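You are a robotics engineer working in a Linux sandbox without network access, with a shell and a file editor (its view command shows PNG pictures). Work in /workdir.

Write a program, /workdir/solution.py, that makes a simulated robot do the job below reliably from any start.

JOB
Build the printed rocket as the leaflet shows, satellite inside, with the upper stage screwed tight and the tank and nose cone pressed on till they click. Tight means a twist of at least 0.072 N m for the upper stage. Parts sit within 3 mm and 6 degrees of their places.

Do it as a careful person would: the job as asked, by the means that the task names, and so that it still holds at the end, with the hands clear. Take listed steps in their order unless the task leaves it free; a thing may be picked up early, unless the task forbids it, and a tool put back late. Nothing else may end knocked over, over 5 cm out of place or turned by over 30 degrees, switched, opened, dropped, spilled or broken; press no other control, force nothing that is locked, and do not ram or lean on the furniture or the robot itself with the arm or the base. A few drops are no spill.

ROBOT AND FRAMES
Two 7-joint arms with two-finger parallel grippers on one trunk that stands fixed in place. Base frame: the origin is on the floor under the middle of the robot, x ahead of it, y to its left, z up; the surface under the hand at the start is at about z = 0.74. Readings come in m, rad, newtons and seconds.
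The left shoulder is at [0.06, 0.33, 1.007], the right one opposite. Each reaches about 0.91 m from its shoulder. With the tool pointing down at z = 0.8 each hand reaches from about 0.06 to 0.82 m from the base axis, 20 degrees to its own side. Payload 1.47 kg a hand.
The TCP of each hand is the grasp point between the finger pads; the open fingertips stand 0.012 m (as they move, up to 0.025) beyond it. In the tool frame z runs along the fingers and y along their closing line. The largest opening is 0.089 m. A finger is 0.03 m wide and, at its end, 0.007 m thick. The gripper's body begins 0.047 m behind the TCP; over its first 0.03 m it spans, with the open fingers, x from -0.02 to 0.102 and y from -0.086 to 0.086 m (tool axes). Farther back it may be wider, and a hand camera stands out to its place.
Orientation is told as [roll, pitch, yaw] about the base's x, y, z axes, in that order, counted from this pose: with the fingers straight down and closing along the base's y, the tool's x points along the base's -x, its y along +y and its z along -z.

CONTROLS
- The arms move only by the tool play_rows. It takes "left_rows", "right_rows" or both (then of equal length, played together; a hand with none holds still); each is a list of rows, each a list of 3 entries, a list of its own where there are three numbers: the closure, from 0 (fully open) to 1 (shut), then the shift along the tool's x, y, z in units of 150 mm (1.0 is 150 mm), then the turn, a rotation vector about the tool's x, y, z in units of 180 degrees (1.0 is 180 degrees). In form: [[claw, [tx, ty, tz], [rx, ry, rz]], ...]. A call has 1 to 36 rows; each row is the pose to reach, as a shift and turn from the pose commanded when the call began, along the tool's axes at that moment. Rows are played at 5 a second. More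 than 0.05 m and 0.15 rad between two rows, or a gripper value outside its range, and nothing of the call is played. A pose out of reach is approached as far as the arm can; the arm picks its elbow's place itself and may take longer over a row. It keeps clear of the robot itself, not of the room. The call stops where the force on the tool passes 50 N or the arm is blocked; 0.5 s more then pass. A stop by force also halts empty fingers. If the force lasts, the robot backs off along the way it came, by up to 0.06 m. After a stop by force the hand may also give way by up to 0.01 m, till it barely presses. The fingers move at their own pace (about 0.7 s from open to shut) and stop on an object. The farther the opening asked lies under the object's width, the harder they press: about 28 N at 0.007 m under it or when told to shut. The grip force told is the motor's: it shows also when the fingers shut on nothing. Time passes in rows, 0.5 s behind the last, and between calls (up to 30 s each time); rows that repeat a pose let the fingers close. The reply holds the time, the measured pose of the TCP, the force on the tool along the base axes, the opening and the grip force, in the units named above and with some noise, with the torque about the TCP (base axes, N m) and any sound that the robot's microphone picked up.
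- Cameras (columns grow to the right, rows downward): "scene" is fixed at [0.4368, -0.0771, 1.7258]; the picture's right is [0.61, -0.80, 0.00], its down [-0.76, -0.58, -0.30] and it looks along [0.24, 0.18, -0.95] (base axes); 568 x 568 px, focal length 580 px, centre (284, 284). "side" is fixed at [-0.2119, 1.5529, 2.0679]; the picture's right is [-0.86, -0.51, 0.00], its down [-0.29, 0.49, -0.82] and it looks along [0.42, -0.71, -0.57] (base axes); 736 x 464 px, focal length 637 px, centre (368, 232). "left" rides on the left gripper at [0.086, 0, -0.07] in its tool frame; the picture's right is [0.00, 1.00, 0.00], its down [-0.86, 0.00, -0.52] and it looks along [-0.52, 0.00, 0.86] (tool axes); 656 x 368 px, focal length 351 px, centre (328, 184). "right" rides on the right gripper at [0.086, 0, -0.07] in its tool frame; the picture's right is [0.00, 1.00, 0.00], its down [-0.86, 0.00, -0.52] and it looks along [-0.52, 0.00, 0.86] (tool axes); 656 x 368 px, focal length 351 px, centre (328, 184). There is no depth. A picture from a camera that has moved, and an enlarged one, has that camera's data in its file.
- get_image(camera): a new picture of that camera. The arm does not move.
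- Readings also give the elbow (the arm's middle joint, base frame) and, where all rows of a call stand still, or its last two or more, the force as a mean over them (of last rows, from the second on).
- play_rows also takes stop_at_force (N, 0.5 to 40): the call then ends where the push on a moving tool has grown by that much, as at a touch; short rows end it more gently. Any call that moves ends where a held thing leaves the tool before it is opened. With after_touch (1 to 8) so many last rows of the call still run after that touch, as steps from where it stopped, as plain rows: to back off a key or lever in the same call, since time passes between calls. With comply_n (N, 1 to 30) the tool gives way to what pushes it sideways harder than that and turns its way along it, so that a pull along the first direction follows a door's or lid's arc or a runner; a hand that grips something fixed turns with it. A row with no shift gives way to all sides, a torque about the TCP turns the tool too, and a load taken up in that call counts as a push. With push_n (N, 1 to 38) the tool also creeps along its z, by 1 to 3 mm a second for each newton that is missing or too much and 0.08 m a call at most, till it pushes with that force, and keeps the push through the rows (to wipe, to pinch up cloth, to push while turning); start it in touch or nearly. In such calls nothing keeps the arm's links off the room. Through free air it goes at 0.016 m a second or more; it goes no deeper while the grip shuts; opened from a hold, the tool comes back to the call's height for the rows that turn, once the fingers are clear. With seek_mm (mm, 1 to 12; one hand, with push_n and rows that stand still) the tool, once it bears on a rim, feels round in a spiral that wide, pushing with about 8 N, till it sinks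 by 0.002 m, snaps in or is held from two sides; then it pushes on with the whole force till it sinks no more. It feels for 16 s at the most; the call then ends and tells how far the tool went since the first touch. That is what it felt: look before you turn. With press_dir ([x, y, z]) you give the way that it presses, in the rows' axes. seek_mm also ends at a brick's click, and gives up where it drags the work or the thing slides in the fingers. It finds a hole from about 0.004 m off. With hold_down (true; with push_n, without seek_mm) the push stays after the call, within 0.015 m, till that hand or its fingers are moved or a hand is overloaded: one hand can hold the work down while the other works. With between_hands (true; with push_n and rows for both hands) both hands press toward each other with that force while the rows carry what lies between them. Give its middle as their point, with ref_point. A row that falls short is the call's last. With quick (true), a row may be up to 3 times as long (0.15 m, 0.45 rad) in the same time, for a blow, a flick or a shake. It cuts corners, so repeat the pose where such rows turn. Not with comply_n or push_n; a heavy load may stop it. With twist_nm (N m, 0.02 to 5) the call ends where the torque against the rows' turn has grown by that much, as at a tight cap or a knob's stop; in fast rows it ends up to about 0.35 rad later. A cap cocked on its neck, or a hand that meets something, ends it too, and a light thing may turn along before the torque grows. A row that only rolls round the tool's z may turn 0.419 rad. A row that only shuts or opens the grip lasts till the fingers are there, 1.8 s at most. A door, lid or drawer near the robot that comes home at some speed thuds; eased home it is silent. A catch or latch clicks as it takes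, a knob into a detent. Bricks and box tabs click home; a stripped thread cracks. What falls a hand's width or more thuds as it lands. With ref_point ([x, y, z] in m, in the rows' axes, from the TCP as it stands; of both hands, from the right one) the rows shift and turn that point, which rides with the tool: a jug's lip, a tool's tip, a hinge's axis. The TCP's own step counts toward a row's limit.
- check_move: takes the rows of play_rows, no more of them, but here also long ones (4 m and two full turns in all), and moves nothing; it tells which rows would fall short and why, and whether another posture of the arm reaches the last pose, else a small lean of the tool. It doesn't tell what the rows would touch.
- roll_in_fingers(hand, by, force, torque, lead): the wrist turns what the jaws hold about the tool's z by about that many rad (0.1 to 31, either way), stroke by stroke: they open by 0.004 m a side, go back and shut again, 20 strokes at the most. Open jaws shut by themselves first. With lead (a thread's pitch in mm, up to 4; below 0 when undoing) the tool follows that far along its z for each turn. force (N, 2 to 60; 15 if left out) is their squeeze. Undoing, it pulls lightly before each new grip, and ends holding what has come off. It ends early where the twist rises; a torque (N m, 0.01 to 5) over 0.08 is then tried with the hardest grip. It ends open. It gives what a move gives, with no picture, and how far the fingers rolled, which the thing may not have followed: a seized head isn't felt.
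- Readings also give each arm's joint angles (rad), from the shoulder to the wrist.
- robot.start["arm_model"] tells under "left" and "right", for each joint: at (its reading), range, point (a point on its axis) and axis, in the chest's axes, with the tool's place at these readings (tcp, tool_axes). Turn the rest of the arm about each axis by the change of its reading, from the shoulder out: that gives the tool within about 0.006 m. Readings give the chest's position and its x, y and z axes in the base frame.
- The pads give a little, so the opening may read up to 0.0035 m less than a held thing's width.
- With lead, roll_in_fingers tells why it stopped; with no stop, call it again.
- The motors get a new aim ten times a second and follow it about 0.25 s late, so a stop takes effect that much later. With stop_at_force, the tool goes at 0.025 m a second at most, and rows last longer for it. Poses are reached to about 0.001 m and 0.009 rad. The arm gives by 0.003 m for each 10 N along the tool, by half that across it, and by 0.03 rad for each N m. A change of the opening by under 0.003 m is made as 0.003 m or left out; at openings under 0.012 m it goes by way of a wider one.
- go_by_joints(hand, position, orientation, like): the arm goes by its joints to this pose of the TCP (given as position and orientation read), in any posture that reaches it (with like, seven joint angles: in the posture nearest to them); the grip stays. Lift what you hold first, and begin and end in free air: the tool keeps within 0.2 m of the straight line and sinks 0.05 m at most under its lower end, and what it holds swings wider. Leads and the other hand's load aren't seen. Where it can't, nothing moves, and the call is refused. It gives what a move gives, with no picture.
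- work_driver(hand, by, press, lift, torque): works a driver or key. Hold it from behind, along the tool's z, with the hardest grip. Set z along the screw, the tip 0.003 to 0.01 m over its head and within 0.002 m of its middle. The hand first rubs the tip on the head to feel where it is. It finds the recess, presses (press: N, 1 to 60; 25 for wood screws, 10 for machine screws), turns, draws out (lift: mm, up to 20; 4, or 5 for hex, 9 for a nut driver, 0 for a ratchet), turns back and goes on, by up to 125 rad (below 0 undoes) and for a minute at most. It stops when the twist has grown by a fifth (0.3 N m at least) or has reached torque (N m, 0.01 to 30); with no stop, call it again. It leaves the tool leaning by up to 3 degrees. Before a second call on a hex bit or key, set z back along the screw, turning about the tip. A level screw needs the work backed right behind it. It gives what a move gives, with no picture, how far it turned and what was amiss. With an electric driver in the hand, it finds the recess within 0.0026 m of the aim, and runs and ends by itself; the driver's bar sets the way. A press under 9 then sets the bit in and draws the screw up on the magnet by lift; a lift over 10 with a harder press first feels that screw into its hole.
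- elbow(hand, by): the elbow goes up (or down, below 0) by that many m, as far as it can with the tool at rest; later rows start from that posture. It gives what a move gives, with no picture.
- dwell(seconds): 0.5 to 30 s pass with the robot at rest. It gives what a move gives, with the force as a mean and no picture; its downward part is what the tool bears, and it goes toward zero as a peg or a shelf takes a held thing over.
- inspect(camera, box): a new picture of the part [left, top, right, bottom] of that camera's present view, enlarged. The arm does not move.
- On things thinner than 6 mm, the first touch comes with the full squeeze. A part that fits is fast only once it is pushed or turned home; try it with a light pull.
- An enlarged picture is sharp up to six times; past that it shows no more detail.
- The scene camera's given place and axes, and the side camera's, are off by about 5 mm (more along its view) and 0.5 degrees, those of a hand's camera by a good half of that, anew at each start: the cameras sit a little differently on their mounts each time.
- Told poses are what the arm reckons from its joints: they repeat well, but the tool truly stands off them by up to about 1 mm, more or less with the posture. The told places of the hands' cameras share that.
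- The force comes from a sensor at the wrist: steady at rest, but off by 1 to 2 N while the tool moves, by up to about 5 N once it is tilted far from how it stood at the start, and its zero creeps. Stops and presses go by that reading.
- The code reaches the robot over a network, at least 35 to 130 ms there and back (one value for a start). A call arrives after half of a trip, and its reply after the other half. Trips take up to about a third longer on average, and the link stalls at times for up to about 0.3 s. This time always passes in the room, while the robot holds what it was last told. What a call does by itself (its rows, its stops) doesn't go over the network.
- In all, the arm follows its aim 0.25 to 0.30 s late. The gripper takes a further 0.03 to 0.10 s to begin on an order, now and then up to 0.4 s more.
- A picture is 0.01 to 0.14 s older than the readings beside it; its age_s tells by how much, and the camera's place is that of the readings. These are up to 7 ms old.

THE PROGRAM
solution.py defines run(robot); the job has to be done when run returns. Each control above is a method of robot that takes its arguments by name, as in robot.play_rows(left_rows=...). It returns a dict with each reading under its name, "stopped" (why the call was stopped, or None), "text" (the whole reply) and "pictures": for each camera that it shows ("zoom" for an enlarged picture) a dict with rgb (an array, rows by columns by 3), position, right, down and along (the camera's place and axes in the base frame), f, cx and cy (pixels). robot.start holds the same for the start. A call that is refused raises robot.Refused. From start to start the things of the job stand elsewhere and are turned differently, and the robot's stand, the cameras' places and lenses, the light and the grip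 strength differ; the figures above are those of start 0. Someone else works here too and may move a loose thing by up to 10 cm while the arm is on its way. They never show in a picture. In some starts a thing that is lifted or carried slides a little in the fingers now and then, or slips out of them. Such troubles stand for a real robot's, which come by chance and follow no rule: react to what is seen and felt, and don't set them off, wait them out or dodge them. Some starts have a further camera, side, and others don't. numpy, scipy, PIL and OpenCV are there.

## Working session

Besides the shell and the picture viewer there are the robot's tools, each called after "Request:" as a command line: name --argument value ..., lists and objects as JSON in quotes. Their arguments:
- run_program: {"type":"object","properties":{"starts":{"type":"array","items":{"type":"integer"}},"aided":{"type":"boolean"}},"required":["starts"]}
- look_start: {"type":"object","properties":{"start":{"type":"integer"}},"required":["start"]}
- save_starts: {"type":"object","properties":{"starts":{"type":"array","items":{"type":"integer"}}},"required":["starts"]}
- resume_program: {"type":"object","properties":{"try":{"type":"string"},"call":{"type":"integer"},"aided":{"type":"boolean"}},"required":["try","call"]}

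Start 0 reads:
time: 0.0
left_position: [0.4121, 0.2096, 1.0939]
left_orientation: [0.002, -0.002, 0.0]
left_ft_force: [0.0, 0.0, 0.0]
left_moment: [0.0, 0.0, 0.0]
left_width: 0.0888
left_grip_force: 0.0
left_joint angles: [1.492, -0.621, -0.826, 2.007, -0.443, 1.585, -2.377]
left_elbow: [0.0871, 0.474, 1.2659]
right_position: [0.3838, -0.0783, 1.0538]
right_orientation: [0.0, 0.0, 0.0]
right_ft_force: [0.0, 0.0, 0.0]
right_moment: [0.0, 0.0, 0.0]
right_width: 0.0888
right_grip_force: 0.0
right_joint angles: [0.759, -0.236, -0.087, 2.039, -0.021, 1.339, -2.463]
right_elbow: [0.05, -0.3453, 1.3038]
chest position: [0.0001, 0.0001, 1.0069]
chest axes: [[1.0, 0.0, 0.0], [0.0, 1.0, 0.0], [0.0, 0.0, 1.0]]
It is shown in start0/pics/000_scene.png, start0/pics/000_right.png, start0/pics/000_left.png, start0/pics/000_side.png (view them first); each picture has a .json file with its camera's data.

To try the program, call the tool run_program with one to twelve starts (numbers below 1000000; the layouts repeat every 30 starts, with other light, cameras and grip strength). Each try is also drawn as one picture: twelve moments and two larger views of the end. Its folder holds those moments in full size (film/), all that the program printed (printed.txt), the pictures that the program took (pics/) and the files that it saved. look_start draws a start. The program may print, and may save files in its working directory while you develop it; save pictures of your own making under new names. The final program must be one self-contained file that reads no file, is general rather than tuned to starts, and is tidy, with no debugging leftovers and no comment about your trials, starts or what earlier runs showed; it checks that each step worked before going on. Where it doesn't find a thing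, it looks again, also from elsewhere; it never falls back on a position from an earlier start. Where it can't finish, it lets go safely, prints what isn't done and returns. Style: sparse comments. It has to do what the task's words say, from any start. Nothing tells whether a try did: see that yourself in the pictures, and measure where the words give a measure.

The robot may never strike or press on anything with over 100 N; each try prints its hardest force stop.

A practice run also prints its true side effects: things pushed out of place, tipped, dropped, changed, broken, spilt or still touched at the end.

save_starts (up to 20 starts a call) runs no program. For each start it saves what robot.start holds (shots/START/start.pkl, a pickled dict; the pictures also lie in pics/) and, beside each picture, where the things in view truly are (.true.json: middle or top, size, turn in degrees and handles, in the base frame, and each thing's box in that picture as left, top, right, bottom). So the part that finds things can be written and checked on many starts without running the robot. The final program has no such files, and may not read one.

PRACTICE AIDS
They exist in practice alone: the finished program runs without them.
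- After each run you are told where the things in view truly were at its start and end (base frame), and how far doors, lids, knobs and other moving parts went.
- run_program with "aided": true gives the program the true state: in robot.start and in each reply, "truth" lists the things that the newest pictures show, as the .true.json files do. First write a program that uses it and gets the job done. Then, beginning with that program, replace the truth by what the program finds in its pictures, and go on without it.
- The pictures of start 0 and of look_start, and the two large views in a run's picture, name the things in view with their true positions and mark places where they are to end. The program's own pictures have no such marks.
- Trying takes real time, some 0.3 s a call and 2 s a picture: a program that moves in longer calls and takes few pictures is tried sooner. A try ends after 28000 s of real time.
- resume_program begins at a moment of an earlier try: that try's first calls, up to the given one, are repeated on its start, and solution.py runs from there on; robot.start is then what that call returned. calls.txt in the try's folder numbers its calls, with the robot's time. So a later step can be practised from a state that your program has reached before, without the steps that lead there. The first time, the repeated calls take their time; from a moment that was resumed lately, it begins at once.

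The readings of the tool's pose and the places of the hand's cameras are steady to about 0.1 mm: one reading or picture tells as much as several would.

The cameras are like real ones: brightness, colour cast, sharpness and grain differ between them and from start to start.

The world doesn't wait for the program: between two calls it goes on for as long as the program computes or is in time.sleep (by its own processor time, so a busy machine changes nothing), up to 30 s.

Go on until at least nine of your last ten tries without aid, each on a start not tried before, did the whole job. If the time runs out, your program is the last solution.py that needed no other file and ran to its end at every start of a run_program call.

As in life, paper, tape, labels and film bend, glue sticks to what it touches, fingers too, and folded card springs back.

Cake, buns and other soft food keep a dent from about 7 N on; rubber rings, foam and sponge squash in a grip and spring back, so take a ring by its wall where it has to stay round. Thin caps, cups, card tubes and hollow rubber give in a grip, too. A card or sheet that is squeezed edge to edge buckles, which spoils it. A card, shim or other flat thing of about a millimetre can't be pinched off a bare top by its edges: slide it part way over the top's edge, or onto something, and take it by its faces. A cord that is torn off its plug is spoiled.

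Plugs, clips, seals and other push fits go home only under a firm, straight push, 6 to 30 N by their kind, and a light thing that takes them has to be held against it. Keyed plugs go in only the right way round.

```bash
cd /workdir; ls -laR . | head -50; for f in start0/pics/*.json; do echo $f; cat $f; echo; done; nproc; free -g; python3 -V
```

```text
.:
total 16
drwxr-xr-x  4 agent agent 4096 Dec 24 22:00 .
drwxr-xr-x 22 root  root  4096 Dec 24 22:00 ..
drwxr-xr-x  2 agent agent 4096 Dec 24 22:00 pics
drwxr-xr-x  3 agent agent 4096 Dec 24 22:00 start0

./pics:
total 8
drwxr-xr-x 2 agent agent 4096 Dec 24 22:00 .
drwxr-xr-x 4 agent agent 4096 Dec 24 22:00 ..

./start0:
total 12
drwxr-xr-x 3 agent agent 4096 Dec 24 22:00 .
drwxr-xr-x 4 agent agent 4096 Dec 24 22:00 ..
drwxr-xr-x 2 agent agent 4096 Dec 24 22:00 pics

./start0/pics:
total 1516
drwxr-xr-x 2 agent agent   4096 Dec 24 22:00 .
drwxr-xr-x 3 agent agent   4096 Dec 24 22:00 ..
-rw-r--r-- 1 agent agent    189 Jan  1  1970 000_left.json
-rw-r--r-- 1 agent agent 314666 Jan  1  1970 000_left.png
-rw-r--r-- 1 agent agent    195 Jan  1  1970 000_right.json
-rw-r--r-- 1 agent agent 322244 Jan  1  1970 000_right.png
-rw-r--r-- 1 agent agent    195 Jan  1  1970 000_scene.json
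-rw-r--r-- 1 agent agent 500536 Jan  1  1970 000_scene.png
-rw-r--r-- 1 agent agent    200 Jan  1  1970 000_side.json
-rw-r--r-- 1 agent agent 382590 Jan  1  1970 000_side.png
start0/pics/000_left.json
{"position": [0.3256, 0.21, 1.1643], "right": [0.0006, 1.0, 0.0012], "down": [0.8541, -0.0011, 0.52], "along": [0.52, 0.0008, -0.8541], "f": 351.2, "cx": 328.0, "cy": 184.0, "age_s": 0.038}
start0/pics/000_right.json
{"position": [0.2966, -0.0791, 1.1254], "right": [-0.0, 1.0, -0.0008], "down": [0.8546, 0.0004, 0.5195], "along": [0.5195, -0.0007, -0.8546], "f": 351.2, "cx": 328.0, "cy": 184.0, "age_s": 0.018}
start0/pics/000_scene.json
{"position": [0.4368, -0.0771, 1.7258], "right": [0.6064, -0.7952, 0.0], "down": [-0.7594, -0.579, -0.2968], "along": [0.236, 0.18, -0.9549], "f": 579.6, "cx": 284.0, "cy": 284.0, "age_s": 0.112}
start0/pics/000_side.json
{"position": [-0.2119, 1.5529, 2.0679], "right": [-0.8592, -0.5116, 0.0], "down": [-0.2902, 0.4874, -0.8235], "along": [0.4213, -0.7076, -0.5673], "f": 637.4, "cx": 368.0, "cy": 232.0, "age_s": 0.096}
2
               total        used        free      shared  buff/cache   available
Mem:               3           0           3           0           0           3
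Swap:              0           0           0
Python 3.13.15
```

View /workdir/start0/pics/000_scene.png

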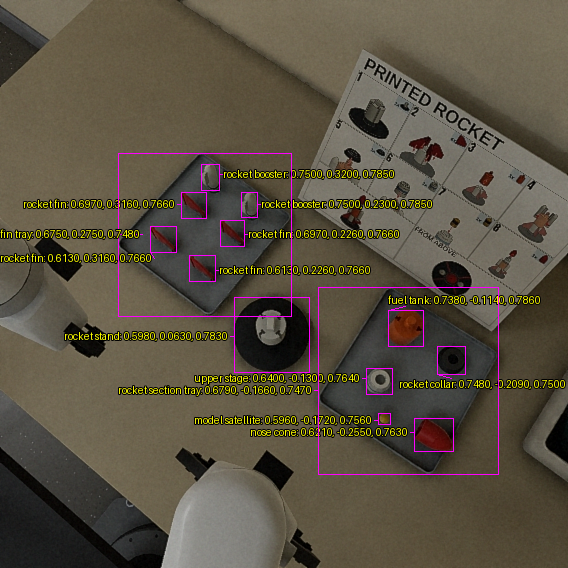

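View /workdir/start0/pics/000_right.png

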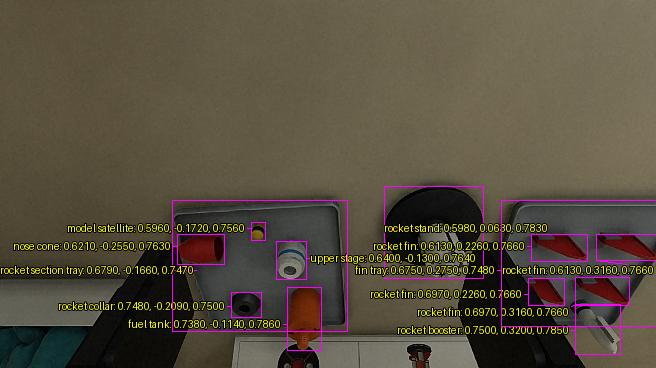

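View /workdir/start0/pics/000_left.png

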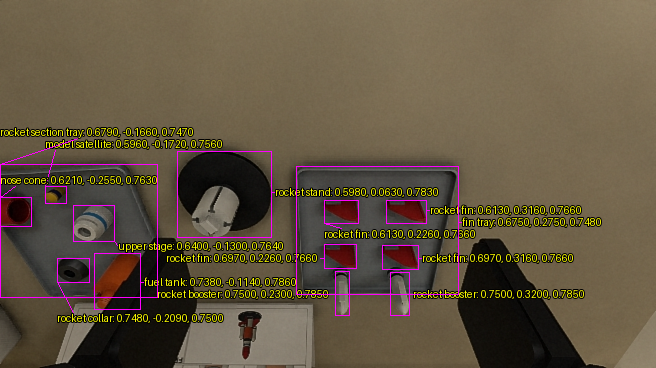

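View /workdir/start0/pics/000_side.png

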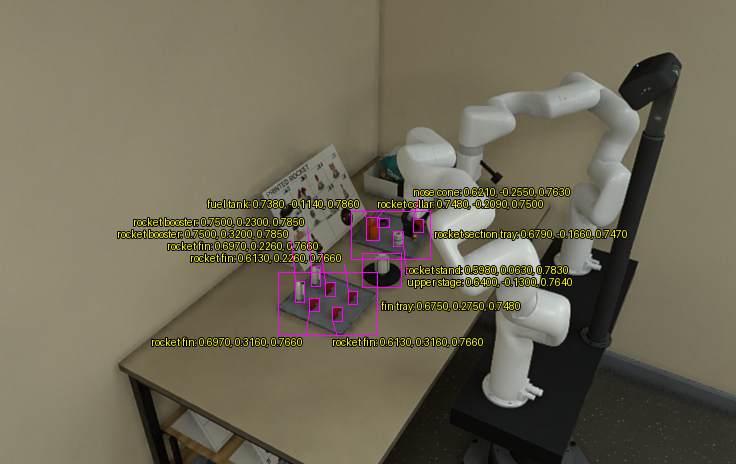

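Request:
save_starts --starts '[0,1,2,3,4,5,6,7,8,9,10,11,12,13,14,15,16,17,18,19]'

```text
shots/0: start.pkl, pics/000_scene.true.json, pics/000_right.true.json, pics/000_left.true.json, pics/000_side.true.json
shots/1: start.pkl, pics/000_scene.true.json, pics/000_right.true.json, pics/000_left.true.json, pics/000_side.true.json
shots/2: start.pkl, pics/000_scene.true.json, pics/000_right.true.json, pics/000_left.true.json, pics/000_side.true.json
shots/3: start.pkl, pics/000_scene.true.json, pics/000_right.true.json, pics/000_left.true.json, pics/000_side.true.json
shots/4: start.pkl, pics/000_scene.true.json, pics/000_right.true.json, pics/000_left.true.json, pics/000_side.true.json
shots/5: start.pkl, pics/000_scene.true.json, pics/000_right.true.json, pics/000_left.true.json, pics/000_side.true.json
shots/6: start.pkl, pics/000_scene.true.json, pics/000_right.true.json, pics/000_left.true.json, pics/000_side.true.json
shots/7: start.pkl, pics/000_scene.true.json, pics/000_right.true.json, pics/000_left.true.json, pics/000_side.true.json
shots/8: start.pkl, pics/000_scene.true.json, pics/000_right.true.json, pics/000_left.true.json, pics/000_side.true.json
shots/9: start.pkl, pics/000_scene.true.json, pics/000_right.true.json, pics/000_left.true.json, pics/000_side.true.json
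shots/10: start.pkl, pics/000_scene.true.json, pics/000_right.true.json, pics/000_left.true.json, pics/000_side.true.json
shots/11: start.pkl, pics/000_scene.true.json, pics/000_right.true.json, pics/000_left.true.json, pics/000_side.true.json
shots/12: start.pkl, pics/000_scene.true.json, pics/000_right.true.json, pics/000_left.true.json, pics/000_side.true.json
shots/13: start.pkl, pics/000_scene.true.json, pics/000_right.true.json, pics/000_left.true.json, pics/000_side.true.json
shots/14: start.pkl, pics/000_scene.true.json, pics/000_right.true.json, pics/000_left.true.json, pics/000_side.true.json
shots/15: start.pkl, pics/000_scene.true.json, pics/000_right.true.json, pics/000_left.true.json, pics/000_side.true.json
shots/16: start.pkl, pics/000_scene.true.json, pics/000_right.true.json, pics/000_left.true.json, pics/000_side.true.json
shots/17: start.pkl, pics/000_scene.true.json, pics/000_right.true.json, pics/000_left.true.json, pics/000_side.true.json
shots/18: start.pkl, pics/000_scene.true.json, pics/000_right.true.json, pics/000_left.true.json, pics/000_side.true.json
shots/19: start.pkl, pics/000_scene.true.json, pics/000_right.true.json, pics/000_left.true.json, pics/000_side.true.json
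```

```bash
cd /workdir; ls -R shots | head -40; cat shots/0/pics/*scene.true.json 2>/dev/null || find shots/0
```

```text
shots:
0
1
10
11
12
13
14
15
16
17
18
19
2
3
4
5
6
7
8
9

shots/0:
pics
start.pkl

shots/0/pics:
000_left.json
000_left.png
000_left.true.json
000_right.json
000_right.png
000_right.true.json
000_scene.json
000_scene.png
000_scene.true.json
000_side.json
000_side.png
000_side.true.json

{"time_s": 0.0, "things": [{"name": "rocket stand", "centre": [0.598, 0.063, 0.783], "size": [0.13, 0.13, 0.086], "yaw": 34.0, "tilt": 0, "foot_top_z": [0.74, 0.826], "box": [234, 297, 309, 372]}, {"name": "rocket fin", "centre": [0.613, 0.316, 0.766], "size": [0.047, 0.008, 0.045], "yaw": -90.0, "tilt": 0, "foot_top_z": [0.744, 0.789], "box": [150, 226, 176, 252]}, {"name": "rocket fin", "centre": [0.697, 0.316, 0.766], "size": [0.047, 0.008, 0.045], "yaw": -90.0, "tilt": 0, "foot_top_z": [0.744, 0.789], "box": [181, 192, 206, 218]}, {"name": "rocket fin", "centre": [0.613, 0.226, 0.766], "size": [0.047, 0.008, 0.045], "yaw": -90.0, "tilt": 0, "foot_top_z": [0.744, 0.789], "box": [189, 255, 215, 281]}, {"name": "rocket fin", "centre": [0.697, 0.226, 0.766], "size": [0.047, 0.008, 0.045], "yaw": -90.0, "tilt": 0, "foot_top_z": [0.744, 0.789], "box": [220, 220, 244, 246]}, {"name": "rocket booster", "centre": [0.75, 0.32, 0.785], "size": [0.03, 0.02, 0.082], "yaw": 0.0, "tilt": 0, "foot_top_z": [0.744, 0.826], "box": [201, 164, 219, 190]}, {"name": "rocket booster", "centre": [0.75, 0.23, 0.785], "size": [0.03, 0.02, 0.082], "yaw": 0.0, "tilt": 0, "foot_top_z": [0.744, 0.826], "box": [241, 192, 257, 217]}, {"name": "rocket collar", "centre": [0.748, -0.209, 0.75], "size": [0.048, 0.048, 0.012], "yaw": -86.0, "tilt": 0, "foot_top_z": [0.744, 0.756], "box": [437, 346,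 465, 374]}, {"name": "model satellite", "centre": [0.596, -0.172, 0.756], "size": [0.016, 0.016, 0.024], "yaw": -86.0, "tilt": 0, "foot_top_z": [0.744, 0.768], "box": [378, 413, 390, 424]}, {"name": "fuel tank", "centre": [0.738, -0.114, 0.786], "size": [0.048, 0.048, 0.084], "yaw": -81.0, "tilt": 0, "foot_top_z": [0.744, 0.828], "box": [388, 310, 423, 346]}, {"name": "upper stage", "centre": [0.64, -0.13, 0.764], "size": [0.038, 0.038, 0.04], "yaw": 147.0, "tilt": 0, "foot_top_z": [0.744, 0.784], "box": [366, 368, 392, 394]}, {"name": "nose cone", "centre": [0.621, -0.255, 0.763], "size": [0.038, 0.038, 0.059], "yaw": 95.0, "tilt": 90, "foot_top_z": [0.744, 0.782], "box": [414, 418, 453, 451]}, {"name": "rocket section tray", "centre": [0.679, -0.166, 0.747], "size": [0.22, 0.24, 0.014], "yaw": -86.0, "tilt": 0, "foot_top_z": [0.74, 0.754], "box": [318, 287, 498, 474]}, {"name": "fin tray", "centre": [0.675, 0.275, 0.748], "size": [0.22, 0.24, 0.016], "yaw": -90.0, "tilt": 0, "foot_top_z": [0.74, 0.756], "box": [118, 153, 291, 316]}]}
```

```bash
cd /workdir; cat > ls_true.py <<'E'
import json,glob,sys
for s in range(30):
    fs=glob.glob(f'shots/{s}/pics/*.true.json')
    if not fs: continue
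    best={}
    print('start',s,[f.split('_')[-1].split('.')[0] for f in fs])
    d=json.load(open(f'shots/{s}/pics/000_scene.true.json'))
    for t in d['things']:
        print('   ',t['name'],t['centre'],t['size'],t['yaw'],t['tilt'],{k:v for k,v in t.items() if k not in('name','centre','size','yaw','tilt','box','foot_top_z')} or '')
E
python3 ls_true.py | head -130
python3 -c "
import pickle
d=pickle.load(open('shots/0/start.pkl','rb'))
for k,v in d.items():
    if k!='pictures': print(k,v)
print({k:list(v) for k,v in d['pictures'].items()})
"
```

```text
start 0 ['side', 'scene', 'right', 'left']
    rocket stand [0.598, 0.063, 0.783] [0.13, 0.13, 0.086] 34.0 0 
    rocket fin [0.613, 0.316, 0.766] [0.047, 0.008, 0.045] -90.0 0 
    rocket fin [0.697, 0.316, 0.766] [0.047, 0.008, 0.045] -90.0 0 
    rocket fin [0.613, 0.226, 0.766] [0.047, 0.008, 0.045] -90.0 0 
    rocket fin [0.697, 0.226, 0.766] [0.047, 0.008, 0.045] -90.0 0 
    rocket booster [0.75, 0.32, 0.785] [0.03, 0.02, 0.082] 0.0 0 
    rocket booster [0.75, 0.23, 0.785] [0.03, 0.02, 0.082] 0.0 0 
    rocket collar [0.748, -0.209, 0.75] [0.048, 0.048, 0.012] -86.0 0 
    model satellite [0.596, -0.172, 0.756] [0.016, 0.016, 0.024] -86.0 0 
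    fuel tank [0.738, -0.114, 0.786] [0.048, 0.048, 0.084] -81.0 0 
    upper stage [0.64, -0.13, 0.764] [0.038, 0.038, 0.04] 147.0 0 
    nose cone [0.621, -0.255, 0.763] [0.038, 0.038, 0.059] 95.0 90 
    rocket section tray [0.679, -0.166, 0.747] [0.22, 0.24, 0.014] -86.0 0 
    fin tray [0.675, 0.275, 0.748] [0.22, 0.24, 0.016] -90.0 0 
start 1 ['side', 'scene', 'right', 'left']
    rocket stand [0.655, -0.097, 0.783] [0.13, 0.13, 0.086] -131.0 0 
    rocket fin [0.563, 0.167, 0.766] [0.047, 0.008, 0.045] -90.0 0 
    rocket fin [0.647, 0.167, 0.766] [0.047, 0.008, 0.045] -90.0 0 
    rocket fin [0.563, 0.077, 0.766] [0.047, 0.008, 0.045] -90.0 0 
    rocket fin [0.647, 0.077, 0.766] [0.047, 0.008, 0.045] -90.0 0 
    rocket booster [0.7, 0.17, 0.785] [0.03, 0.02, 0.082] 0.0 0 
    rocket booster [0.7, 0.08, 0.785] [0.03, 0.02, 0.082] 0.0 0 
    rocket collar [0.691, -0.363, 0.75] [0.048, 0.048, 0.012] -90.0 0 
    model satellite [0.541, -0.315, 0.756] [0.016, 0.016, 0.024] -90.0 0 
    fuel tank [0.672, -0.291, 0.768] [0.048, 0.048, 0.084] 19.0 90 
    upper stage [0.586, -0.319, 0.764] [0.038, 0.038, 0.04] 1.0 0 
    nose cone [0.634, -0.389, 0.762] [0.038, 0.038, 0.059] 6.0 111 
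    fin tray [0.625, 0.125, 0.748] [0.22, 0.24, 0.016] -90.0 0 
    rocket section tray [0.625, -0.315, 0.747] [0.22, 0.24, 0.014] -90.0 0 
start 2 ['side', 'scene', 'right', 'left']
    rocket stand [0.675, 0.047, 0.783] [0.13, 0.13, 0.086] 86.0 0 
    rocket fin [0.564, 0.307, 0.766] [0.047, 0.008, 0.045] -90.0 0 
    rocket fin [0.648, 0.307, 0.766] [0.047, 0.008, 0.045] -90.0 0 
    rocket fin [0.564, 0.217, 0.766] [0.047, 0.008, 0.045] -90.0 0 
    rocket fin [0.648, 0.217, 0.766] [0.047, 0.008, 0.045] -90.0 0 
    rocket booster [0.701, 0.311, 0.785] [0.03, 0.02, 0.082] 0.0 0 
    rocket booster [0.701, 0.221, 0.785] [0.03, 0.02, 0.082] 0.0 0 
    rocket collar [0.679, -0.214, 0.75] [0.048, 0.048, 0.012] -88.0 0 
    model satellite [0.527, -0.17, 0.756] [0.016, 0.016, 0.024] -88.0 0 
    fuel tank [0.672, -0.118, 0.786] [0.048, 0.048, 0.084] -83.0 0 
    upper stage [0.59, -0.116, 0.764] [0.038, 0.038, 0.04] -88.0 0 
    nose cone [0.593, -0.185, 0.762] [0.038, 0.038, 0.059] 158.0 112 
    fin tray [0.626, 0.266, 0.748] [0.22, 0.24, 0.016] -90.0 0 
    rocket section tray [0.611, -0.168, 0.747] [0.22, 0.24, 0.014] -88.0 0 
start 3 ['side', 'scene', 'right', 'left']
    rocket stand [0.714, 0.037, 0.783] [0.13, 0.13, 0.086] 179.0 0 
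    rocket fin [0.613, 0.317, 0.766] [0.047, 0.008, 0.045] -90.0 0 
    rocket fin [0.697, 0.317, 0.766] [0.047, 0.008, 0.045] -90.0 0 
    rocket fin [0.613, 0.227, 0.766] [0.047, 0.008, 0.045] -90.0 0 
    rocket fin [0.697, 0.227, 0.766] [0.047, 0.008, 0.045] -90.0 0 
    rocket booster [0.75, 0.32, 0.785] [0.03, 0.02, 0.082] 0.0 0 
    rocket booster [0.75, 0.23, 0.785] [0.03, 0.02, 0.082] 0.0 0 
    rocket collar [0.739, -0.212, 0.75] [0.048, 0.048, 0.012] -90.0 0 
    model satellite [0.589, -0.163, 0.756] [0.016, 0.016, 0.024] -90.0 0 
    fuel tank [0.735, -0.116, 0.786] [0.048, 0.048, 0.084] -85.0 0 
    upper stage [0.641, -0.131, 0.764] [0.038, 0.038, 0.04] 6.0 0 
    nose cone [0.653, -0.216, 0.773] [0.038, 0.038, 0.059] -90.0 0 
    rocket section tray [0.673, -0.164, 0.747] [0.22, 0.24, 0.014] -90.0 0 
start 4 ['side', 'scene', 'right', 'left']
    rocket stand [0.631, -0.054, 0.783] [0.13, 0.13, 0.086] -171.0 0 
    rocket fin [0.563, 0.217, 0.766] [0.047, 0.008, 0.045] -90.0 0 
    rocket fin [0.647, 0.217, 0.766] [0.047, 0.008, 0.045] -90.0 0 
    rocket fin [0.563, 0.127, 0.766] [0.047, 0.008, 0.045] -90.0 0 
    rocket fin [0.647, 0.127, 0.766] [0.047, 0.008, 0.045] -90.0 0 
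    rocket booster [0.7, 0.22, 0.785] [0.03, 0.02, 0.082] 0.0 0 
    rocket booster [0.7, 0.13, 0.785] [0.03, 0.02, 0.082] 0.0 0 
    rocket collar [0.695, -0.339, 0.75] [0.048, 0.048, 0.012] -8.0 0 
    model satellite [0.541, -0.265, 0.756] [0.016, 0.016, 0.024] -90.0 0 
    fuel tank [0.69, -0.232, 0.768] [0.048, 0.048, 0.084] -94.0 90 
    upper stage [0.609, -0.242, 0.764] [0.038, 0.038, 0.04] -141.0 0 
    nose cone [0.605, -0.317, 0.773] [0.038, 0.038, 0.059] -90.0 0 
    rocket section tray [0.625, -0.265, 0.747] [0.22, 0.24, 0.014] -90.0 0 
    fin tray [0.625, 0.175, 0.748] [0.22, 0.24, 0.016] -90.0 0 
start 5 ['side', 'scene', 'right', 'left']
    rocket stand [0.63, -0.003, 0.783] [0.13, 0.13, 0.086] -7.0 0 
    rocket fin [0.613, 0.266, 0.766] [0.047, 0.008, 0.045] -90.0 0 
    rocket fin [0.697, 0.266, 0.766] [0.047, 0.008, 0.045] -90.0 0 
    rocket fin [0.613, 0.176, 0.766] [0.047, 0.008, 0.045] -90.0 0 
    rocket fin [0.697, 0.176, 0.766] [0.047, 0.008, 0.045] -90.0 0 
    rocket booster [0.75, 0.27, 0.785] [0.03, 0.02, 0.082] 0.0 0 
    rocket booster [0.75, 0.18, 0.785] [0.03, 0.02, 0.082] 0.0 0 
    rocket collar [0.729, -0.257, 0.75] [0.048, 0.048, 0.012] -85.0 0 
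    model satellite [0.576, -0.224, 0.756] [0.016, 0.016, 0.024] -85.0 0 
    fuel tank [0.716, -0.162, 0.786] [0.048, 0.048, 0.084] -80.0 0 
    upper stage [0.64, -0.19, 0.764] [0.038, 0.038, 0.04] -173.0 0 
    nose cone [0.636, -0.24, 0.762] [0.038, 0.038, 0.059] 160.0 112 
    fin tray [0.675, 0.225, 0.748] [0.22, 0.24, 0.016] -90.0 0 
stopped None
text time: 0.0
left_position: [0.4121, 0.2096, 1.0939]
left_orientation: [0.002, -0.002, 0.0]
left_ft_force: [0.0, 0.0, 0.0]
left_moment: [0.0, 0.0, 0.0]
left_width: 0.0888
left_grip_force: 0.0
left_joint angles: [1.492, -0.621, -0.826, 2.007, -0.443, 1.585, -2.377]
left_elbow: [0.0871, 0.474, 1.2659]
right_position: [0.3838, -0.0783, 1.0538]
right_orientation: [0.0, 0.0, 0.0]
right_ft_force: [0.0, 0.0, 0.0]
right_moment: [0.0, 0.0, 0.0]
right_width: 0.0888
right_grip_force: 0.0
right_joint angles: [0.759, -0.236, -0.087, 2.039, -0.021, 1.339, -2.463]
right_elbow: [0.05, -0.3453, 1.3038]
chest position: [0.0001, 0.0001, 1.0069]
chest axes: [[1.0, 0.0, 0.0], [0.0, 1.0, 0.0], [0.0, 0.0, 1.0]]
time 0.0
left_position [0.4121, 0.2096, 1.0939]
left_orientation [0.002, -0.002, 0.0]
left_ft_force [0.0, 0.0, 0.0]
left_moment [0.0, 0.0, 0.0]
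left_width 0.0888
left_grip_force 0.0
left_joint angles [1.492, -0.621, -0.826, 2.007, -0.443, 1.585, -2.377]
left_elbow [0.0871, 0.474, 1.2659]
right_position [0.3838, -0.0783, 1.0538]
right_orientation [0.0, 0.0, 0.0]
right_ft_force [0.0, 0.0, 0.0]
right_moment [0.0, 0.0, 0.0]
right_width 0.0888
right_grip_force 0.0
right_joint angles [0.759, -0.236, -0.087, 2.039, -0.021, 1.339, -2.463]
right_elbow [0.05, -0.3453, 1.3038]
chest position [0.0001, 0.0001, 1.0069]
chest axes [[1.0, 0.0, 0.0], [0.0, 1.0, 0.0], [0.0, 0.0, 1.0]]
arm_model {'left': {'at': [1.49278, -0.62099, -0.82572, 2.0073, -0.44384, 1.58493, -2.37801], 'range': [[-3.05433, 3.05433], [-2.02458, 2.05949], [-3.05433, 3.05433], [-0.05236, 3.15905], [-3.05433, 3.05433], [-1.65806, 3.10669], [-3.05433, 3.05433]], 'point': [[0.06, 0.33, 0.0], [0.06, 0.33, 0.0], [0.0467, 0.4999, 0.2383], [0.0874, 0.4741, 0.259], [0.357, 0.2618, 0.3337], [0.357, 0.2618, 0.3337], [0.412, 0.2095, 0.2367]], 'axis': [[0.0, 0.0, -1.0], [0.997, 0.078, 0.0], [0.0454, -0.58, -0.8134], [0.6293, 0.6489, -0.4276], [-0.7222, 0.6915, -0.0136], [0.6916, 0.7223, 0.0019], [-0.0009, -0.0017, 1.0]], 'slides': [False, False, False, False, False, False, False], 'tcp': [0.4122, 0.2097, 0.0869], 'tool_axes': [[-1.0, 0.0, -0.0009], [0.0, 1.0, 0.0017], [0.0009, 0.0017, -1.0]]}, 'right': {'at': [0.75887, -0.23614, -0.08639, 2.0382, -0.02129, 1.33867, -2.46214], 'range': [[-3.05433, 3.05433], [-2.02458, 2.05949], [-3.05433, 3.05433], [-0.05236, 3.15905], [-3.05433, 3.05433], [-1.65806, 3.10669], [-3.05433, 3.05433]], 'point': [[0.06, -0.33, 0.0], [0.06, -0.33, 0.0], [0.0103, -0.3772, 0.2849], [0.0503, -0.3455, 0.2971], [0.3244, -0.126, 0.2937], [0.3244, -0.126, 0.2937], [0.3835, -0.0783, 0.1967]], 'axis': [[0.0, 0.0, 1.0], [-0.6881, 0.7256, 0.0], [-0.1698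, -0.161, 0.9722], [-0.6247, 0.7806, 0.0202], [0.757, 0.6117, -0.23], [-0.6286, 0.7777, -0.0004], [0.0003, -0.0003, -1.0]], 'slides': [False, False, False, False, False, False, False], 'tcp': [0.3836, -0.0783, 0.0469], 'tool_axes': [[-1.0, -0.0003, -0.0003], [-0.0003, 1.0, -0.0003], [0.0003, -0.0003, -1.0]]}}
{'scene': ['position', 'right', 'down', 'along', 'f', 'cx', 'cy', 'age_s', 'rgb'], 'right': ['position', 'right', 'down', 'along', 'f', 'cx', 'cy', 'age_s', 'rgb'], 'left': ['position', 'right', 'down', 'along', 'f', 'cx', 'cy', 'age_s', 'rgb'], 'side': ['position', 'right', 'down', 'along', 'f', 'cx', 'cy', 'age_s', 'rgb']}Traceback (most recent call last):
  File "/workdir/ls_true.py", line 9, in <module>
    print('   ',t['name'],t['centre'],t['size'],t['yaw'],t['tilt'],{k:v for k,v in t.items() if k not in('name','centre','size','yaw','tilt','box','foot_top_z')} or '')
                                      ~^^^^^^^^
KeyError: 'size'
```

Request:
save_starts --starts '[20,21,22,23,24,25,26,27,28,29]'

```text
shots/20: start.pkl, pics/000_scene.true.json, pics/000_right.true.json, pics/000_left.true.json, pics/000_side.true.json
shots/21: start.pkl, pics/000_scene.true.json, pics/000_right.true.json, pics/000_left.true.json, pics/000_side.true.json
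shots/22: start.pkl, pics/000_scene.true.json, pics/000_right.true.json, pics/000_left.true.json, pics/000_side.true.json
shots/23: start.pkl, pics/000_scene.true.json, pics/000_right.true.json, pics/000_left.true.json, pics/000_side.true.json
shots/24: start.pkl, pics/000_scene.true.json, pics/000_right.true.json, pics/000_left.true.json, pics/000_side.true.json
shots/25: start.pkl, pics/000_scene.true.json, pics/000_right.true.json, pics/000_left.true.json, pics/000_side.true.json
shots/26: start.pkl, pics/000_scene.true.json, pics/000_right.true.json, pics/000_left.true.json, pics/000_side.true.json
shots/27: start.pkl, pics/000_scene.true.json, pics/000_right.true.json, pics/000_left.true.json, pics/000_side.true.json
shots/28: start.pkl, pics/000_scene.true.json, pics/000_right.true.json, pics/000_left.true.json, pics/000_side.true.json
shots/29: start.pkl, pics/000_scene.true.json, pics/000_right.true.json, pics/000_left.true.json, pics/000_side.true.json
```

```bash
cd /workdir; cat > ls_true.py <<'E'
import json,glob,sys,pickle
import numpy as np
def things(s):
    out=[]
    for cam in ['scene','side','right','left']:
        try: d=json.load(open(f'shots/{s}/pics/000_{cam}.true.json'))
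        except: continue
        for t in d['things']:
            if 'centre' not in t: 
                print('   ??',cam,t); continue
            if not any(o['name']==t['name'] and np.allclose(o['centre'],t['centre'],atol=.002) for o in out): out.append(t)
    return out
if __name__=='__main__':
  for s in range(30):
    T=things(s)
    d=pickle.load(open(f'shots/{s}/start.pkl','rb'))
    print('start',s,list(d['pictures']),d['left_position'],d['right_position'],d['chest position'])
    def f(n): return [ (t['centre'][:2],t.get('yaw'),t.get('tilt')) for t in T if t['name']==n]
    for n in ['rocket stand','fin tray','rocket section tray','fuel tank','nose cone','upper stage','rocket collar','model satellite']:
        print('    ',n,*f(n),end=';')
    print()
    print('     others',[(t['name'],t['centre']) for t in T if t['name'] not in ['rocket stand','fin tray','rocket section tray','fuel tank','nose cone','upper stage','rocket collar','model satellite','rocket fin','rocket booster']], len(f('rocket fin')),len(f('rocket booster')), set((a[1],a[2]) for a in f('rocket fin')),set((a[1],a[2]) for a in f('rocket booster')))
E
python3 ls_true.py | sed 's/rocket //g'
```

```text
start 0 ['scene', 'right', 'left', 'side'] [0.4121, 0.2096, 1.0939] [0.3838, -0.0783, 1.0538] [0.0001, 0.0001, 1.0069]
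     stand ([0.598, 0.063], 34.0, 0);     fin tray ([0.675, 0.275], -90.0, 0);     section tray ([0.679, -0.166], -86.0, 0);     fuel tank ([0.738, -0.114], -81.0, 0);     nose cone ([0.621, -0.255], 95.0, 90);     upper stage ([0.64, -0.13], 147.0, 0);     collar ([0.748, -0.209], -86.0, 0);     model satellite ([0.596, -0.172], -86.0, 0);
     others [] 4 2 {(-90.0, 0)} {(0.0, 0)}
start 1 ['scene', 'right', 'left', 'side'] [0.4491, 0.1127, 1.0336] [0.3933, -0.2436, 1.1046] [-0.0001, -0.0001, 1.0071]
     stand ([0.655, -0.097], -131.0, 0);     fin tray ([0.625, 0.125], -90.0, 0);     section tray ([0.625, -0.315], -90.0, 0);     fuel tank ([0.672, -0.291], 19.0, 90);     nose cone ([0.634, -0.389], 6.0, 111);     upper stage ([0.586, -0.319], 1.0, 0);     collar ([0.691, -0.363], -90.0, 0);     model satellite ([0.541, -0.315], -90.0, 0);
     others [] 4 2 {(-90.0, 0)} {(0.0, 0)}
start 2 ['scene', 'right', 'left', 'side'] [0.4877, 0.2564, 1.0208] [0.4556, -0.0815, 1.0221] [-0.0001, 0.0001, 1.007]
     stand ([0.675, 0.047], 86.0, 0);     fin tray ([0.626, 0.266], -90.0, 0);     section tray ([0.611, -0.168], -88.0, 0);     fuel tank ([0.672, -0.118], -83.0, 0);     nose cone ([0.593, -0.185], 158.0, 112);     upper stage ([0.59, -0.116], -88.0, 0);     collar ([0.679, -0.214], -88.0, 0);     model satellite ([0.527, -0.17], -88.0, 0);
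     others [] 4 2 {(-90.0, 0)} {(0.0, 0)}
start 3 ['scene', 'right', 'left', 'side'] [0.3183, 0.6359, 1.0163] [0.4999, -0.101, 1.0261] [-0.0001, -0.0002, 1.007]
     stand ([0.714, 0.037], 179.0, 0);     fin tray;     section tray ([0.673, -0.164], -90.0, 0);     fuel tank ([0.735, -0.116], -85.0, 0);     nose cone ([0.653, -0.216], -90.0, 0);     upper stage ([0.641, -0.131], 6.0, 0);     collar ([0.739, -0.212], -90.0, 0);     model satellite ([0.589, -0.163], -90.0, 0);
     others [] 4 2 {(-90.0, 0)} {(0.0, 0)}
start 4 ['scene', 'right', 'left', 'side'] [0.4298, 0.1716, 1.027] [0.4336, -0.1616, 0.9979] [-0.0001, 0.0, 1.0071]
     stand ([0.631, -0.054], -171.0, 0);     fin tray ([0.625, 0.175], -90.0, 0);     section tray ([0.625, -0.265], -90.0, 0);     fuel tank ([0.69, -0.232], -94.0, 90);     nose cone ([0.605, -0.317], -90.0, 0);     upper stage ([0.609, -0.242], -141.0, 0);     collar ([0.695, -0.339], -8.0, 0);     model satellite ([0.541, -0.265], -90.0, 0);
     others [] 4 2 {(-90.0, 0)} {(0.0, 0)}
start 5 ['scene', 'right', 'left', 'side'] [0.4615, 0.2317, 1.0402] [0.4574, -0.6594, 1.0029] [0.0001, 0.0, 1.0071]
     stand ([0.63, -0.003], -7.0, 0);     fin tray ([0.675, 0.225], -90.0, 0);     section tray;     fuel tank ([0.716, -0.162], -80.0, 0);     nose cone ([0.636, -0.24], 160.0, 112);     upper stage ([0.64, -0.19], -173.0, 0);     collar ([0.729, -0.257], -85.0, 0);     model satellite ([0.576, -0.224], -85.0, 0);
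     others [('teal t-shirt', [0.807, -0.552, 0.788]), ('wash basket', [0.815, -0.575, 0.782])] 4 2 {(-90.0, 0)} {(0.0, 0)}
start 6 ['scene', 'right', 'left', 'side'] [0.3134, 0.6401, 1.1074] [0.3855, -0.0695, 1.1] [-0.0001, -0.0, 1.0072]
     stand ([0.6, 0.053], 38.0, 0);     fin tray;     section tray;     fuel tank ([0.724, -0.119], -84.0, 0);     nose cone ([0.636, -0.226], 69.0, 112);     upper stage ([0.653, -0.129], -134.0, 0);     collar ([0.735, -0.239], 152.0, 0);     model satellite ([0.579, -0.171], -89.0, 0);
     others [] 4 2 {(-90.0, 0)} {(0.0, 0)}
start 7 ['scene', 'right', 'left', 'side'] [0.3143, 0.6392, 1.0357] [0.3829, -0.0821, 1.0956] [0.0001, -0.0, 1.0068]
     stand ([0.71, 0.067], -179.0, 0);     fin tray;     section tray;     fuel tank ([0.73, -0.113], -82.0, 0);     nose cone ([0.623, -0.231], -107.0, 111);     upper stage ([0.651, -0.154], 143.0, 0);     collar ([0.738, -0.235], -112.0, 0);     model satellite ([0.587, -0.17], -87.0, 0);
     others [] 4 2 {(-89.0, 0)} {(1.0, 0)}
start 8 ['scene', 'right', 'left', 'side'] [0.4432, 0.6759, 0.9983] [0.4244, -0.185, 1.0793] [0.0002, -0.0001, 1.0069]
     stand ([0.568, -0.051], -124.0, 0);     fin tray;     section tray ([0.625, -0.265], -90.0, 0);     fuel tank ([0.687, -0.217], -85.0, 0);     nose cone ([0.611, -0.288], 136.0, 112);     upper stage ([0.605, -0.213], -90.0, 0);     collar ([0.691, -0.313], -90.0, 0);     model satellite ([0.541, -0.265], -90.0, 0);
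     others [] 4 2 {(-87.0, 0)} {(3.0, 0)}
start 9 ['scene', 'right', 'left', 'side'] [0.3543, 0.1675, 1.1009] [0.4437, -0.1297, 1.0514] [-0.0002, -0.0, 1.0071]
     stand ([0.67, 0.008], -94.0, 0);     fin tray;     section tray ([0.679, -0.219], -87.0, 0);     fuel tank ([0.739, -0.168], -82.0, 0);     nose cone ([0.692, -0.27], -27.0, 112);     upper stage ([0.61, -0.299], 59.0, 0);     collar ([0.747, -0.264], -87.0, 0);     model satellite ([0.595, -0.223], -87.0, 0);
     others [] 4 2 {(-90.0, 0)} {(0.0, 0)}
start 10 ['scene', 'right', 'left', 'side'] [0.3858, 0.2563, 1.0972] [0.4452, -0.1261, 1.0492] [-0.0, -0.0, 1.0069]
     stand ([0.593, 0.05], -91.0, 0);     fin tray ([0.64, 0.27], -90.0, 0);     section tray ([0.604, -0.163], -89.0, 0);     fuel tank ([0.665, -0.114], -84.0, 0);     nose cone ([0.567, -0.213], 32.0, 112);     upper stage ([0.582, -0.152], -2.0, 0);     collar ([0.671, -0.21], -89.0, 0);     model satellite ([0.52, -0.165], -89.0, 0);
     others [] 4 2 {(-90.0, 0)} {(0.0, 0)}
start 11 ['scene', 'right', 'left', 'side'] [0.4212, 0.1912, 1.0165] [0.4365, -0.1539, 1.056] [0.0001, -0.0001, 1.007]
     stand ([0.573, 0.005], 135.0, 0);     fin tray ([0.625, 0.225], -90.0, 0);     section tray ([0.625, -0.215], -90.0, 0);     fuel tank ([0.667, -0.158], 12.0, 90);     nose cone ([0.572, -0.261], -158.0, 111);     upper stage ([0.605, -0.163], -90.0, 0);     collar ([0.66, -0.233], -10.0, 0);     model satellite ([0.541, -0.215], -90.0, 0);
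     others [] 4 2 {(-90.0, 0)} {(0.0, 0)}
start 12 ['scene', 'right', 'left', 'side'] [0.3537, 0.1691, 1.0925] [0.4385, -0.1497, 1.0272] [-0.0001, 0.0, 1.0071]
     stand ([0.554, -0.044], 137.0, 0);     fin tray ([0.628, 0.18], -91.0, 0);     section tray ([0.625, -0.265], -90.0, 0);     fuel tank ([0.673, -0.229], -177.0, 90);     nose cone ([0.641, -0.351], 5.0, 111);     upper stage ([0.613, -0.245], 11.0, 0);     collar ([0.691, -0.313], -90.0, 0);     model satellite ([0.541, -0.265], -90.0, 0);
     others [] 4 2 {(-91.0, 0)} {(-1.0, 0)}
start 13 ['scene', 'right', 'left', 'side'] [0.4168, 0.2008, 1.0403] [0.4356, -0.157, 1.0478] [-0.0001, -0.0001, 1.0071]
     stand ([0.552, -0.056], -10.0, 0);     fin tray ([0.625, 0.175], -90.0, 0);     section tray ([0.625, -0.265], -90.0, 0);     fuel tank ([0.675, -0.232], 78.0, 90);     nose cone ([0.551, -0.331], -173.0, 100);     upper stage ([0.605, -0.213], -90.0, 0);     collar ([0.691, -0.313], -90.0, 0);     model satellite ([0.541, -0.265], -90.0, 0);
     others [] 4 2 {(-90.0, 0)} {(0.0, 0)}
start 14 ['scene', 'right', 'left', 'side'] [0.4267, 0.2699, 1.0038] [0.4342, -0.16, 1.0119] [0.0001, 0.0002, 1.007]
     stand ([0.651, 0.062], -60.0, 0);     fin tray ([0.625, 0.275], -90.0, 0);     section tray ([0.631, -0.164], -87.0, 0);     fuel tank ([0.69, -0.113], -82.0, 0);     nose cone ([0.602, -0.19], -106.0, 100);     upper stage ([0.566, -0.118], 162.0, 0);     collar ([0.699, -0.228], -132.0, 0);     model satellite ([0.547, -0.168], -87.0, 0);
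     others [] 4 2 {(-90.0, 0)} {(0.0, 0)}
start 15 ['scene', 'right', 'left', 'side'] [0.4253, 0.1825, 1.0405] [0.4108, -0.2124, 1.0251] [-0.0001, -0.0001, 1.007]
     stand ([0.56, -0.041], 163.0, 0);     fin tray ([0.625, 0.175], -90.0, 0);     section tray ([0.625, -0.265], -90.0, 0);     fuel tank ([0.67, -0.237], -156.0, 90);     nose cone ([0.605, -0.317], -90.0, 0);     upper stage ([0.554, -0.212], 73.0, 0);     collar ([0.691, -0.313], -90.0, 0);     model satellite ([0.541, -0.265], -90.0, 0);
     others [] 4 2 {(-90.0, 0)} {(0.0, 0)}
start 16 ['scene', 'right', 'left', 'side'] [0.3856, 0.2552, 1.0826] [0.3833, -0.5668, 1.0704] [0.0002, 0.0, 1.007]
     stand ([0.688, 0.032], -92.0, 0);     fin tray ([0.675, 0.275], -90.0, 0);     section tray;     fuel tank ([0.737, -0.117], -85.0, 0);     nose cone ([0.63, -0.252], 177.0, 111);     upper stage ([0.674, -0.133], -113.0, 0);     collar ([0.741, -0.213], -90.0, 0);     model satellite ([0.591, -0.165], -90.0, 0);
     others [] 4 2 {(-90.0, 0)} {(0.0, 0)}
start 17 ['scene', 'right', 'left', 'side'] [0.3968, 0.2377, 1.089] [0.4384, -0.148, 1.0482] [0.0001, 0.0001, 1.0072]
     stand ([0.575, -0.003], 150.0, 0);     fin tray ([0.625, 0.225], -90.0, 0);     section tray ([0.625, -0.215], -90.0, 0);     fuel tank ([0.677, -0.193], -160.0, 90);     nose cone ([0.605, -0.267], -90.0, 0);     upper stage ([0.605, -0.163], -90.0, 0);     collar ([0.669, -0.262], -172.0, 0);     model satellite ([0.541, -0.215], -90.0, 0);
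     others [] 4 2 {(-90.0, 0)} {(0.0, 0)}
start 18 ['scene', 'right', 'left', 'side'] [0.3963, 0.2393, 1.0998] [0.4383, -0.1486, 1.0182] [0.0001, -0.0, 1.0072]
     stand ([0.676, 0.076], -90.0, 0);     fin tray ([0.625, 0.275], -90.0, 0);     section tray ([0.622, -0.163], -91.0, 0);     fuel tank ([0.699, -0.128], -73.0, 90);     nose cone ([0.611, -0.179], -61.0, 103);     upper stage ([0.603, -0.111], -91.0, 0);     collar ([0.654, -0.243], -65.0, 0);     model satellite ([0.538, -0.161], -91.0, 0);
     others [] 4 2 {(-90.0, 0)} {(0.0, 0)}
start 19 ['scene', 'right', 'left', 'side'] [0.3628, 0.287, 1.0799] [0.4452, -0.1259, 1.0144] [0.0, -0.0, 1.0069]
     stand ([0.602, 0.103], -20.0, 0);     fin tray ([0.625, 0.325], -90.0, 0);     section tray ([0.625, -0.115], -90.0, 0);     fuel tank ([0.687, -0.067], -85.0, 0);     nose cone ([0.633, -0.161], 103.0, 112);     upper stage ([0.555, -0.067], 28.0, 0);     collar ([0.691, -0.163], -90.0, 0);     model satellite ([0.541, -0.115], -90.0, 0);
     others [] 4 2 {(-90.0, 0)} {(0.0, 0)}
start 20 ['scene', 'right', 'left', 'side'] [0.4445, 0.2091, 1.0213] [0.3844, -0.5651, 1.0809] [0.0, -0.0, 1.0068]
     stand ([0.667, 0.045], -74.0, 0);     fin tray ([0.625, 0.275], -90.0, 0);     section tray;     fuel tank ([0.668, -0.14], 127.0, 90);     nose cone ([0.609, -0.209], -45.0, 112);     upper stage ([0.598, -0.136], -88.0, 0);     collar ([0.69, -0.216], -91.0, 0);     model satellite ([0.541, -0.166], -91.0, 0);
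     others [] 4 2 {(-90.0, 0)} {(0.0, 0)}
start 21 ['scene', 'right', 'left', 'side'] [0.4284, 0.1763, 1.0033] [0.3486, -0.6077, 1.0023] [-0.0, -0.0001, 1.007]
     stand ([0.64, -0.042], 29.0, 0);     fin tray ([0.678, 0.179], -90.0, 0);     section tray;     fuel tank ([0.747, -0.246], -42.0, 90);     nose cone ([0.641, -0.34], 128.0, 112);     upper stage ([0.649, -0.244], 35.0, 0);     collar ([0.746, -0.347], -147.0, 0);     model satellite ([0.591, -0.265], -90.0, 0);
     others [] 4 2 {(-90.0, 0)} {(0.0, 0)}
start 22 ['scene', 'right', 'left', 'side'] [0.4237, 0.1862, 1.0144] [0.5824, -0.3113, 1.018] [0.0001, 0.0001, 1.007]
     stand ([0.631, -0.049], 159.0, 0);     fin tray ([0.625, 0.175], -90.0, 0);     section tray ([0.625, -0.265], -90.0, 0);     fuel tank ([0.687, -0.217], -85.0, 0);     nose cone ([0.55, -0.318], 146.0, 112);     upper stage ([0.583, -0.217], 172.0, 0);     collar ([0.664, -0.287], -178.0, 0);     model satellite ([0.541, -0.265], -90.0, 0);
     others [('teal t-shirt', [0.757, -0.602, 0.788]), ('wash basket', [0.765, -0.625, 0.782])] 4 2 {(-90.0, 0)} {(0.0, 0)}
start 23 ['scene', 'right', 'left', 'side'] [0.3166, 0.6371, 1.1073] [0.3848, -0.5644, 1.0839] [-0.0001, -0.0001, 1.007]
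     stand ([0.638, 0.055], -14.0, 0);     fin tray;     section tray;     fuel tank ([0.755, -0.14], -7.0, 90);     nose cone ([0.673, -0.211], -112.0, 111);     upper stage ([0.689, -0.116], -90.0, 0);     collar ([0.754, -0.216], 111.0, 0);     model satellite ([0.625, -0.169], -90.0, 0);
     others [] 4 2 {(-90.0, 0)} {(0.0, 0)}
start 24 ['scene', 'right', 'left', 'side'] [0.4105, 0.2134, 1.0423] [0.4581, -0.6588, 1.0632] [-0.0001, -0.0002, 1.0067]
     stand ([0.573, -0.003], 20.0, 0);     fin tray ([0.625, 0.225], -90.0, 0);     section tray;     fuel tank ([0.687, -0.169], -86.0, 0);     nose cone ([0.639, -0.275], -23.0, 112);     upper stage ([0.623, -0.189], 78.0, 0);     collar ([0.689, -0.266], -91.0, 0);     model satellite ([0.54, -0.214], -91.0, 0);
     others [('teal t-shirt', [0.757, -0.552, 0.788]), ('wash basket', [0.765, -0.575, 0.782])] 4 2 {(-90.0, 0)} {(0.0, 0)}
start 25 ['scene', 'right', 'left', 'side'] [0.3683, 0.1327, 1.0735] [0.4601, -0.2929, 0.9987] [-0.0, -0.0002, 1.0069]
     stand ([0.578, -0.101], -169.0, 0);     fin tray ([0.627, 0.127], -95.0, 0);     section tray ([0.625, -0.315], -90.0, 0);     fuel tank ([0.687, -0.267], -85.0, 0);     nose cone ([0.605, -0.367], -90.0, 0);     upper stage ([0.601, -0.308], 40.0, 0);     collar ([0.681, -0.348], 134.0, 0);     model satellite ([0.541, -0.315], -90.0, 0);
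     others [] 4 2 {(-95.0, 0)} {(-5.0, 0)}
start 26 ['scene', 'right', 'left', 'side'] [0.4733, 0.3355, 1.0081] [0.4426, -0.1357, 1.0615] [-0.0001, 0.0002, 1.0071]
     stand ([0.535, 0.082], -2.0, 0);     fin tray ([0.627, 0.279], -91.0, 0);     section tray ([0.625, -0.165], -90.0, 0);     fuel tank ([0.674, -0.137], -133.0, 90);     nose cone ([0.556, -0.216], -150.0, 112);     upper stage ([0.554, -0.121], 20.0, 0);     collar ([0.691, -0.213], -90.0, 0);     model satellite ([0.541, -0.165], -90.0, 0);
     others [] 4 2 {(-91.0, 0)} {(-1.0, 0)}
start 27 ['scene', 'right', 'left', 'side'] [0.4256, 0.2426, 1.0069] [0.4342, -0.1599, 1.0126] [-0.0002, -0.0, 1.0069]
     stand ([0.643, 0.072], -80.0, 0);     fin tray ([0.675, 0.275], -90.0, 0);     section tray ([0.675, -0.165], -90.0, 0);     fuel tank ([0.737, -0.117], -85.0, 0);     nose cone ([0.662, -0.204], 14.0, 112);     upper stage ([0.638, -0.131], 56.0, 0);     collar ([0.741, -0.213], -90.0, 0);     model satellite ([0.591, -0.165], -90.0, 0);
     others [] 4 2 {(-90.0, 0)} {(0.0, 0)}
start 28 ['scene', 'right', 'left', 'side'] [0.3365, 0.6197, 1.0243] [0.3588, -0.1566, 1.1051] [0.0, -0.0002, 1.007]
     stand ([0.689, 0.006], -162.0, 0);     fin tray;     section tray;     fuel tank ([0.737, -0.167], -85.0, 0);     nose cone ([0.618, -0.288], -36.0, 112);     upper stage ([0.655, -0.163], -90.0, 0);     collar ([0.711, -0.244], -179.0, 0);     model satellite ([0.591, -0.215], -90.0, 0);
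     others [] 4 2 {(-90.0, 0)} {(0.0, 0)}
start 29 ['scene', 'right', 'left', 'side'] [0.4013, 0.231, 1.0702] [0.4362, -0.1539, 1.0416] [0.0, 0.0001, 1.007]
     stand ([0.622, 0.06], -75.0, 0);     fin tray ([0.625, 0.275], -90.0, 0);     section tray ([0.616, -0.164], -93.0, 0);     fuel tank ([0.681, -0.119], -88.0, 0);     nose cone ([0.591, -0.203], -119.0, 111);     upper stage ([0.599, -0.111], -93.0, 0);     collar ([0.667, -0.248], -59.0, 0);     model satellite ([0.532, -0.159], -93.0, 0);
     others [] 4 2 {(-90.0, 0)} {(0.0, 0)}
```

```bash
cd /workdir; cat > solution.py <<'E'
import numpy as np
from PIL import Image
def run(robot):
    def save(r,name,cam='zoom'):
        p=r['pictures'][cam]
        Image.fromarray(np.asarray(p['rgb']).astype('uint8')).save(name+'.png')
        print(name,p['rgb'].shape,{k:v for k,v in p.items() if k!='rgb'})
    r=robot.inspect(camera='scene',box=[290,40,568,330]); save(r,'leaf'); print(r['text'], list(r))
    r=robot.inspect(camera='scene',box=[320,50,450,180]); save(r,'leaf1')
    r=robot.inspect(camera='scene',box=[440,130,568,258]); save(r,'leaf2')
    r=robot.inspect(camera='scene',box=[295,130,425,260]); save(r,'leaf3')
    r=robot.inspect(camera='scene',box=[400,190,540,330]); save(r,'leaf4')
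    r=robot.inspect(camera='scene',box=[225,287,320,382]); save(r,'stand')
    r=robot.inspect(camera='scene',box=[150,150,270,290]); save(r,'fins')
    r=robot.inspect(camera='scene',box=[350,300,480,460]); save(r,'secs')
    r=robot.inspect(camera='left',box=[160,140,290,250]); save(r,'standL')
    r=robot.inspect(camera='left',box=[310,190,440,320]); save(r,'finsL')
    r=robot.inspect(camera='right',box=[170,200,340,360]); save(r,'secsR')
    r=robot.get_image(camera='left'); print(r['text'],list(r['pictures']))
E
```

```text
(no output)
```

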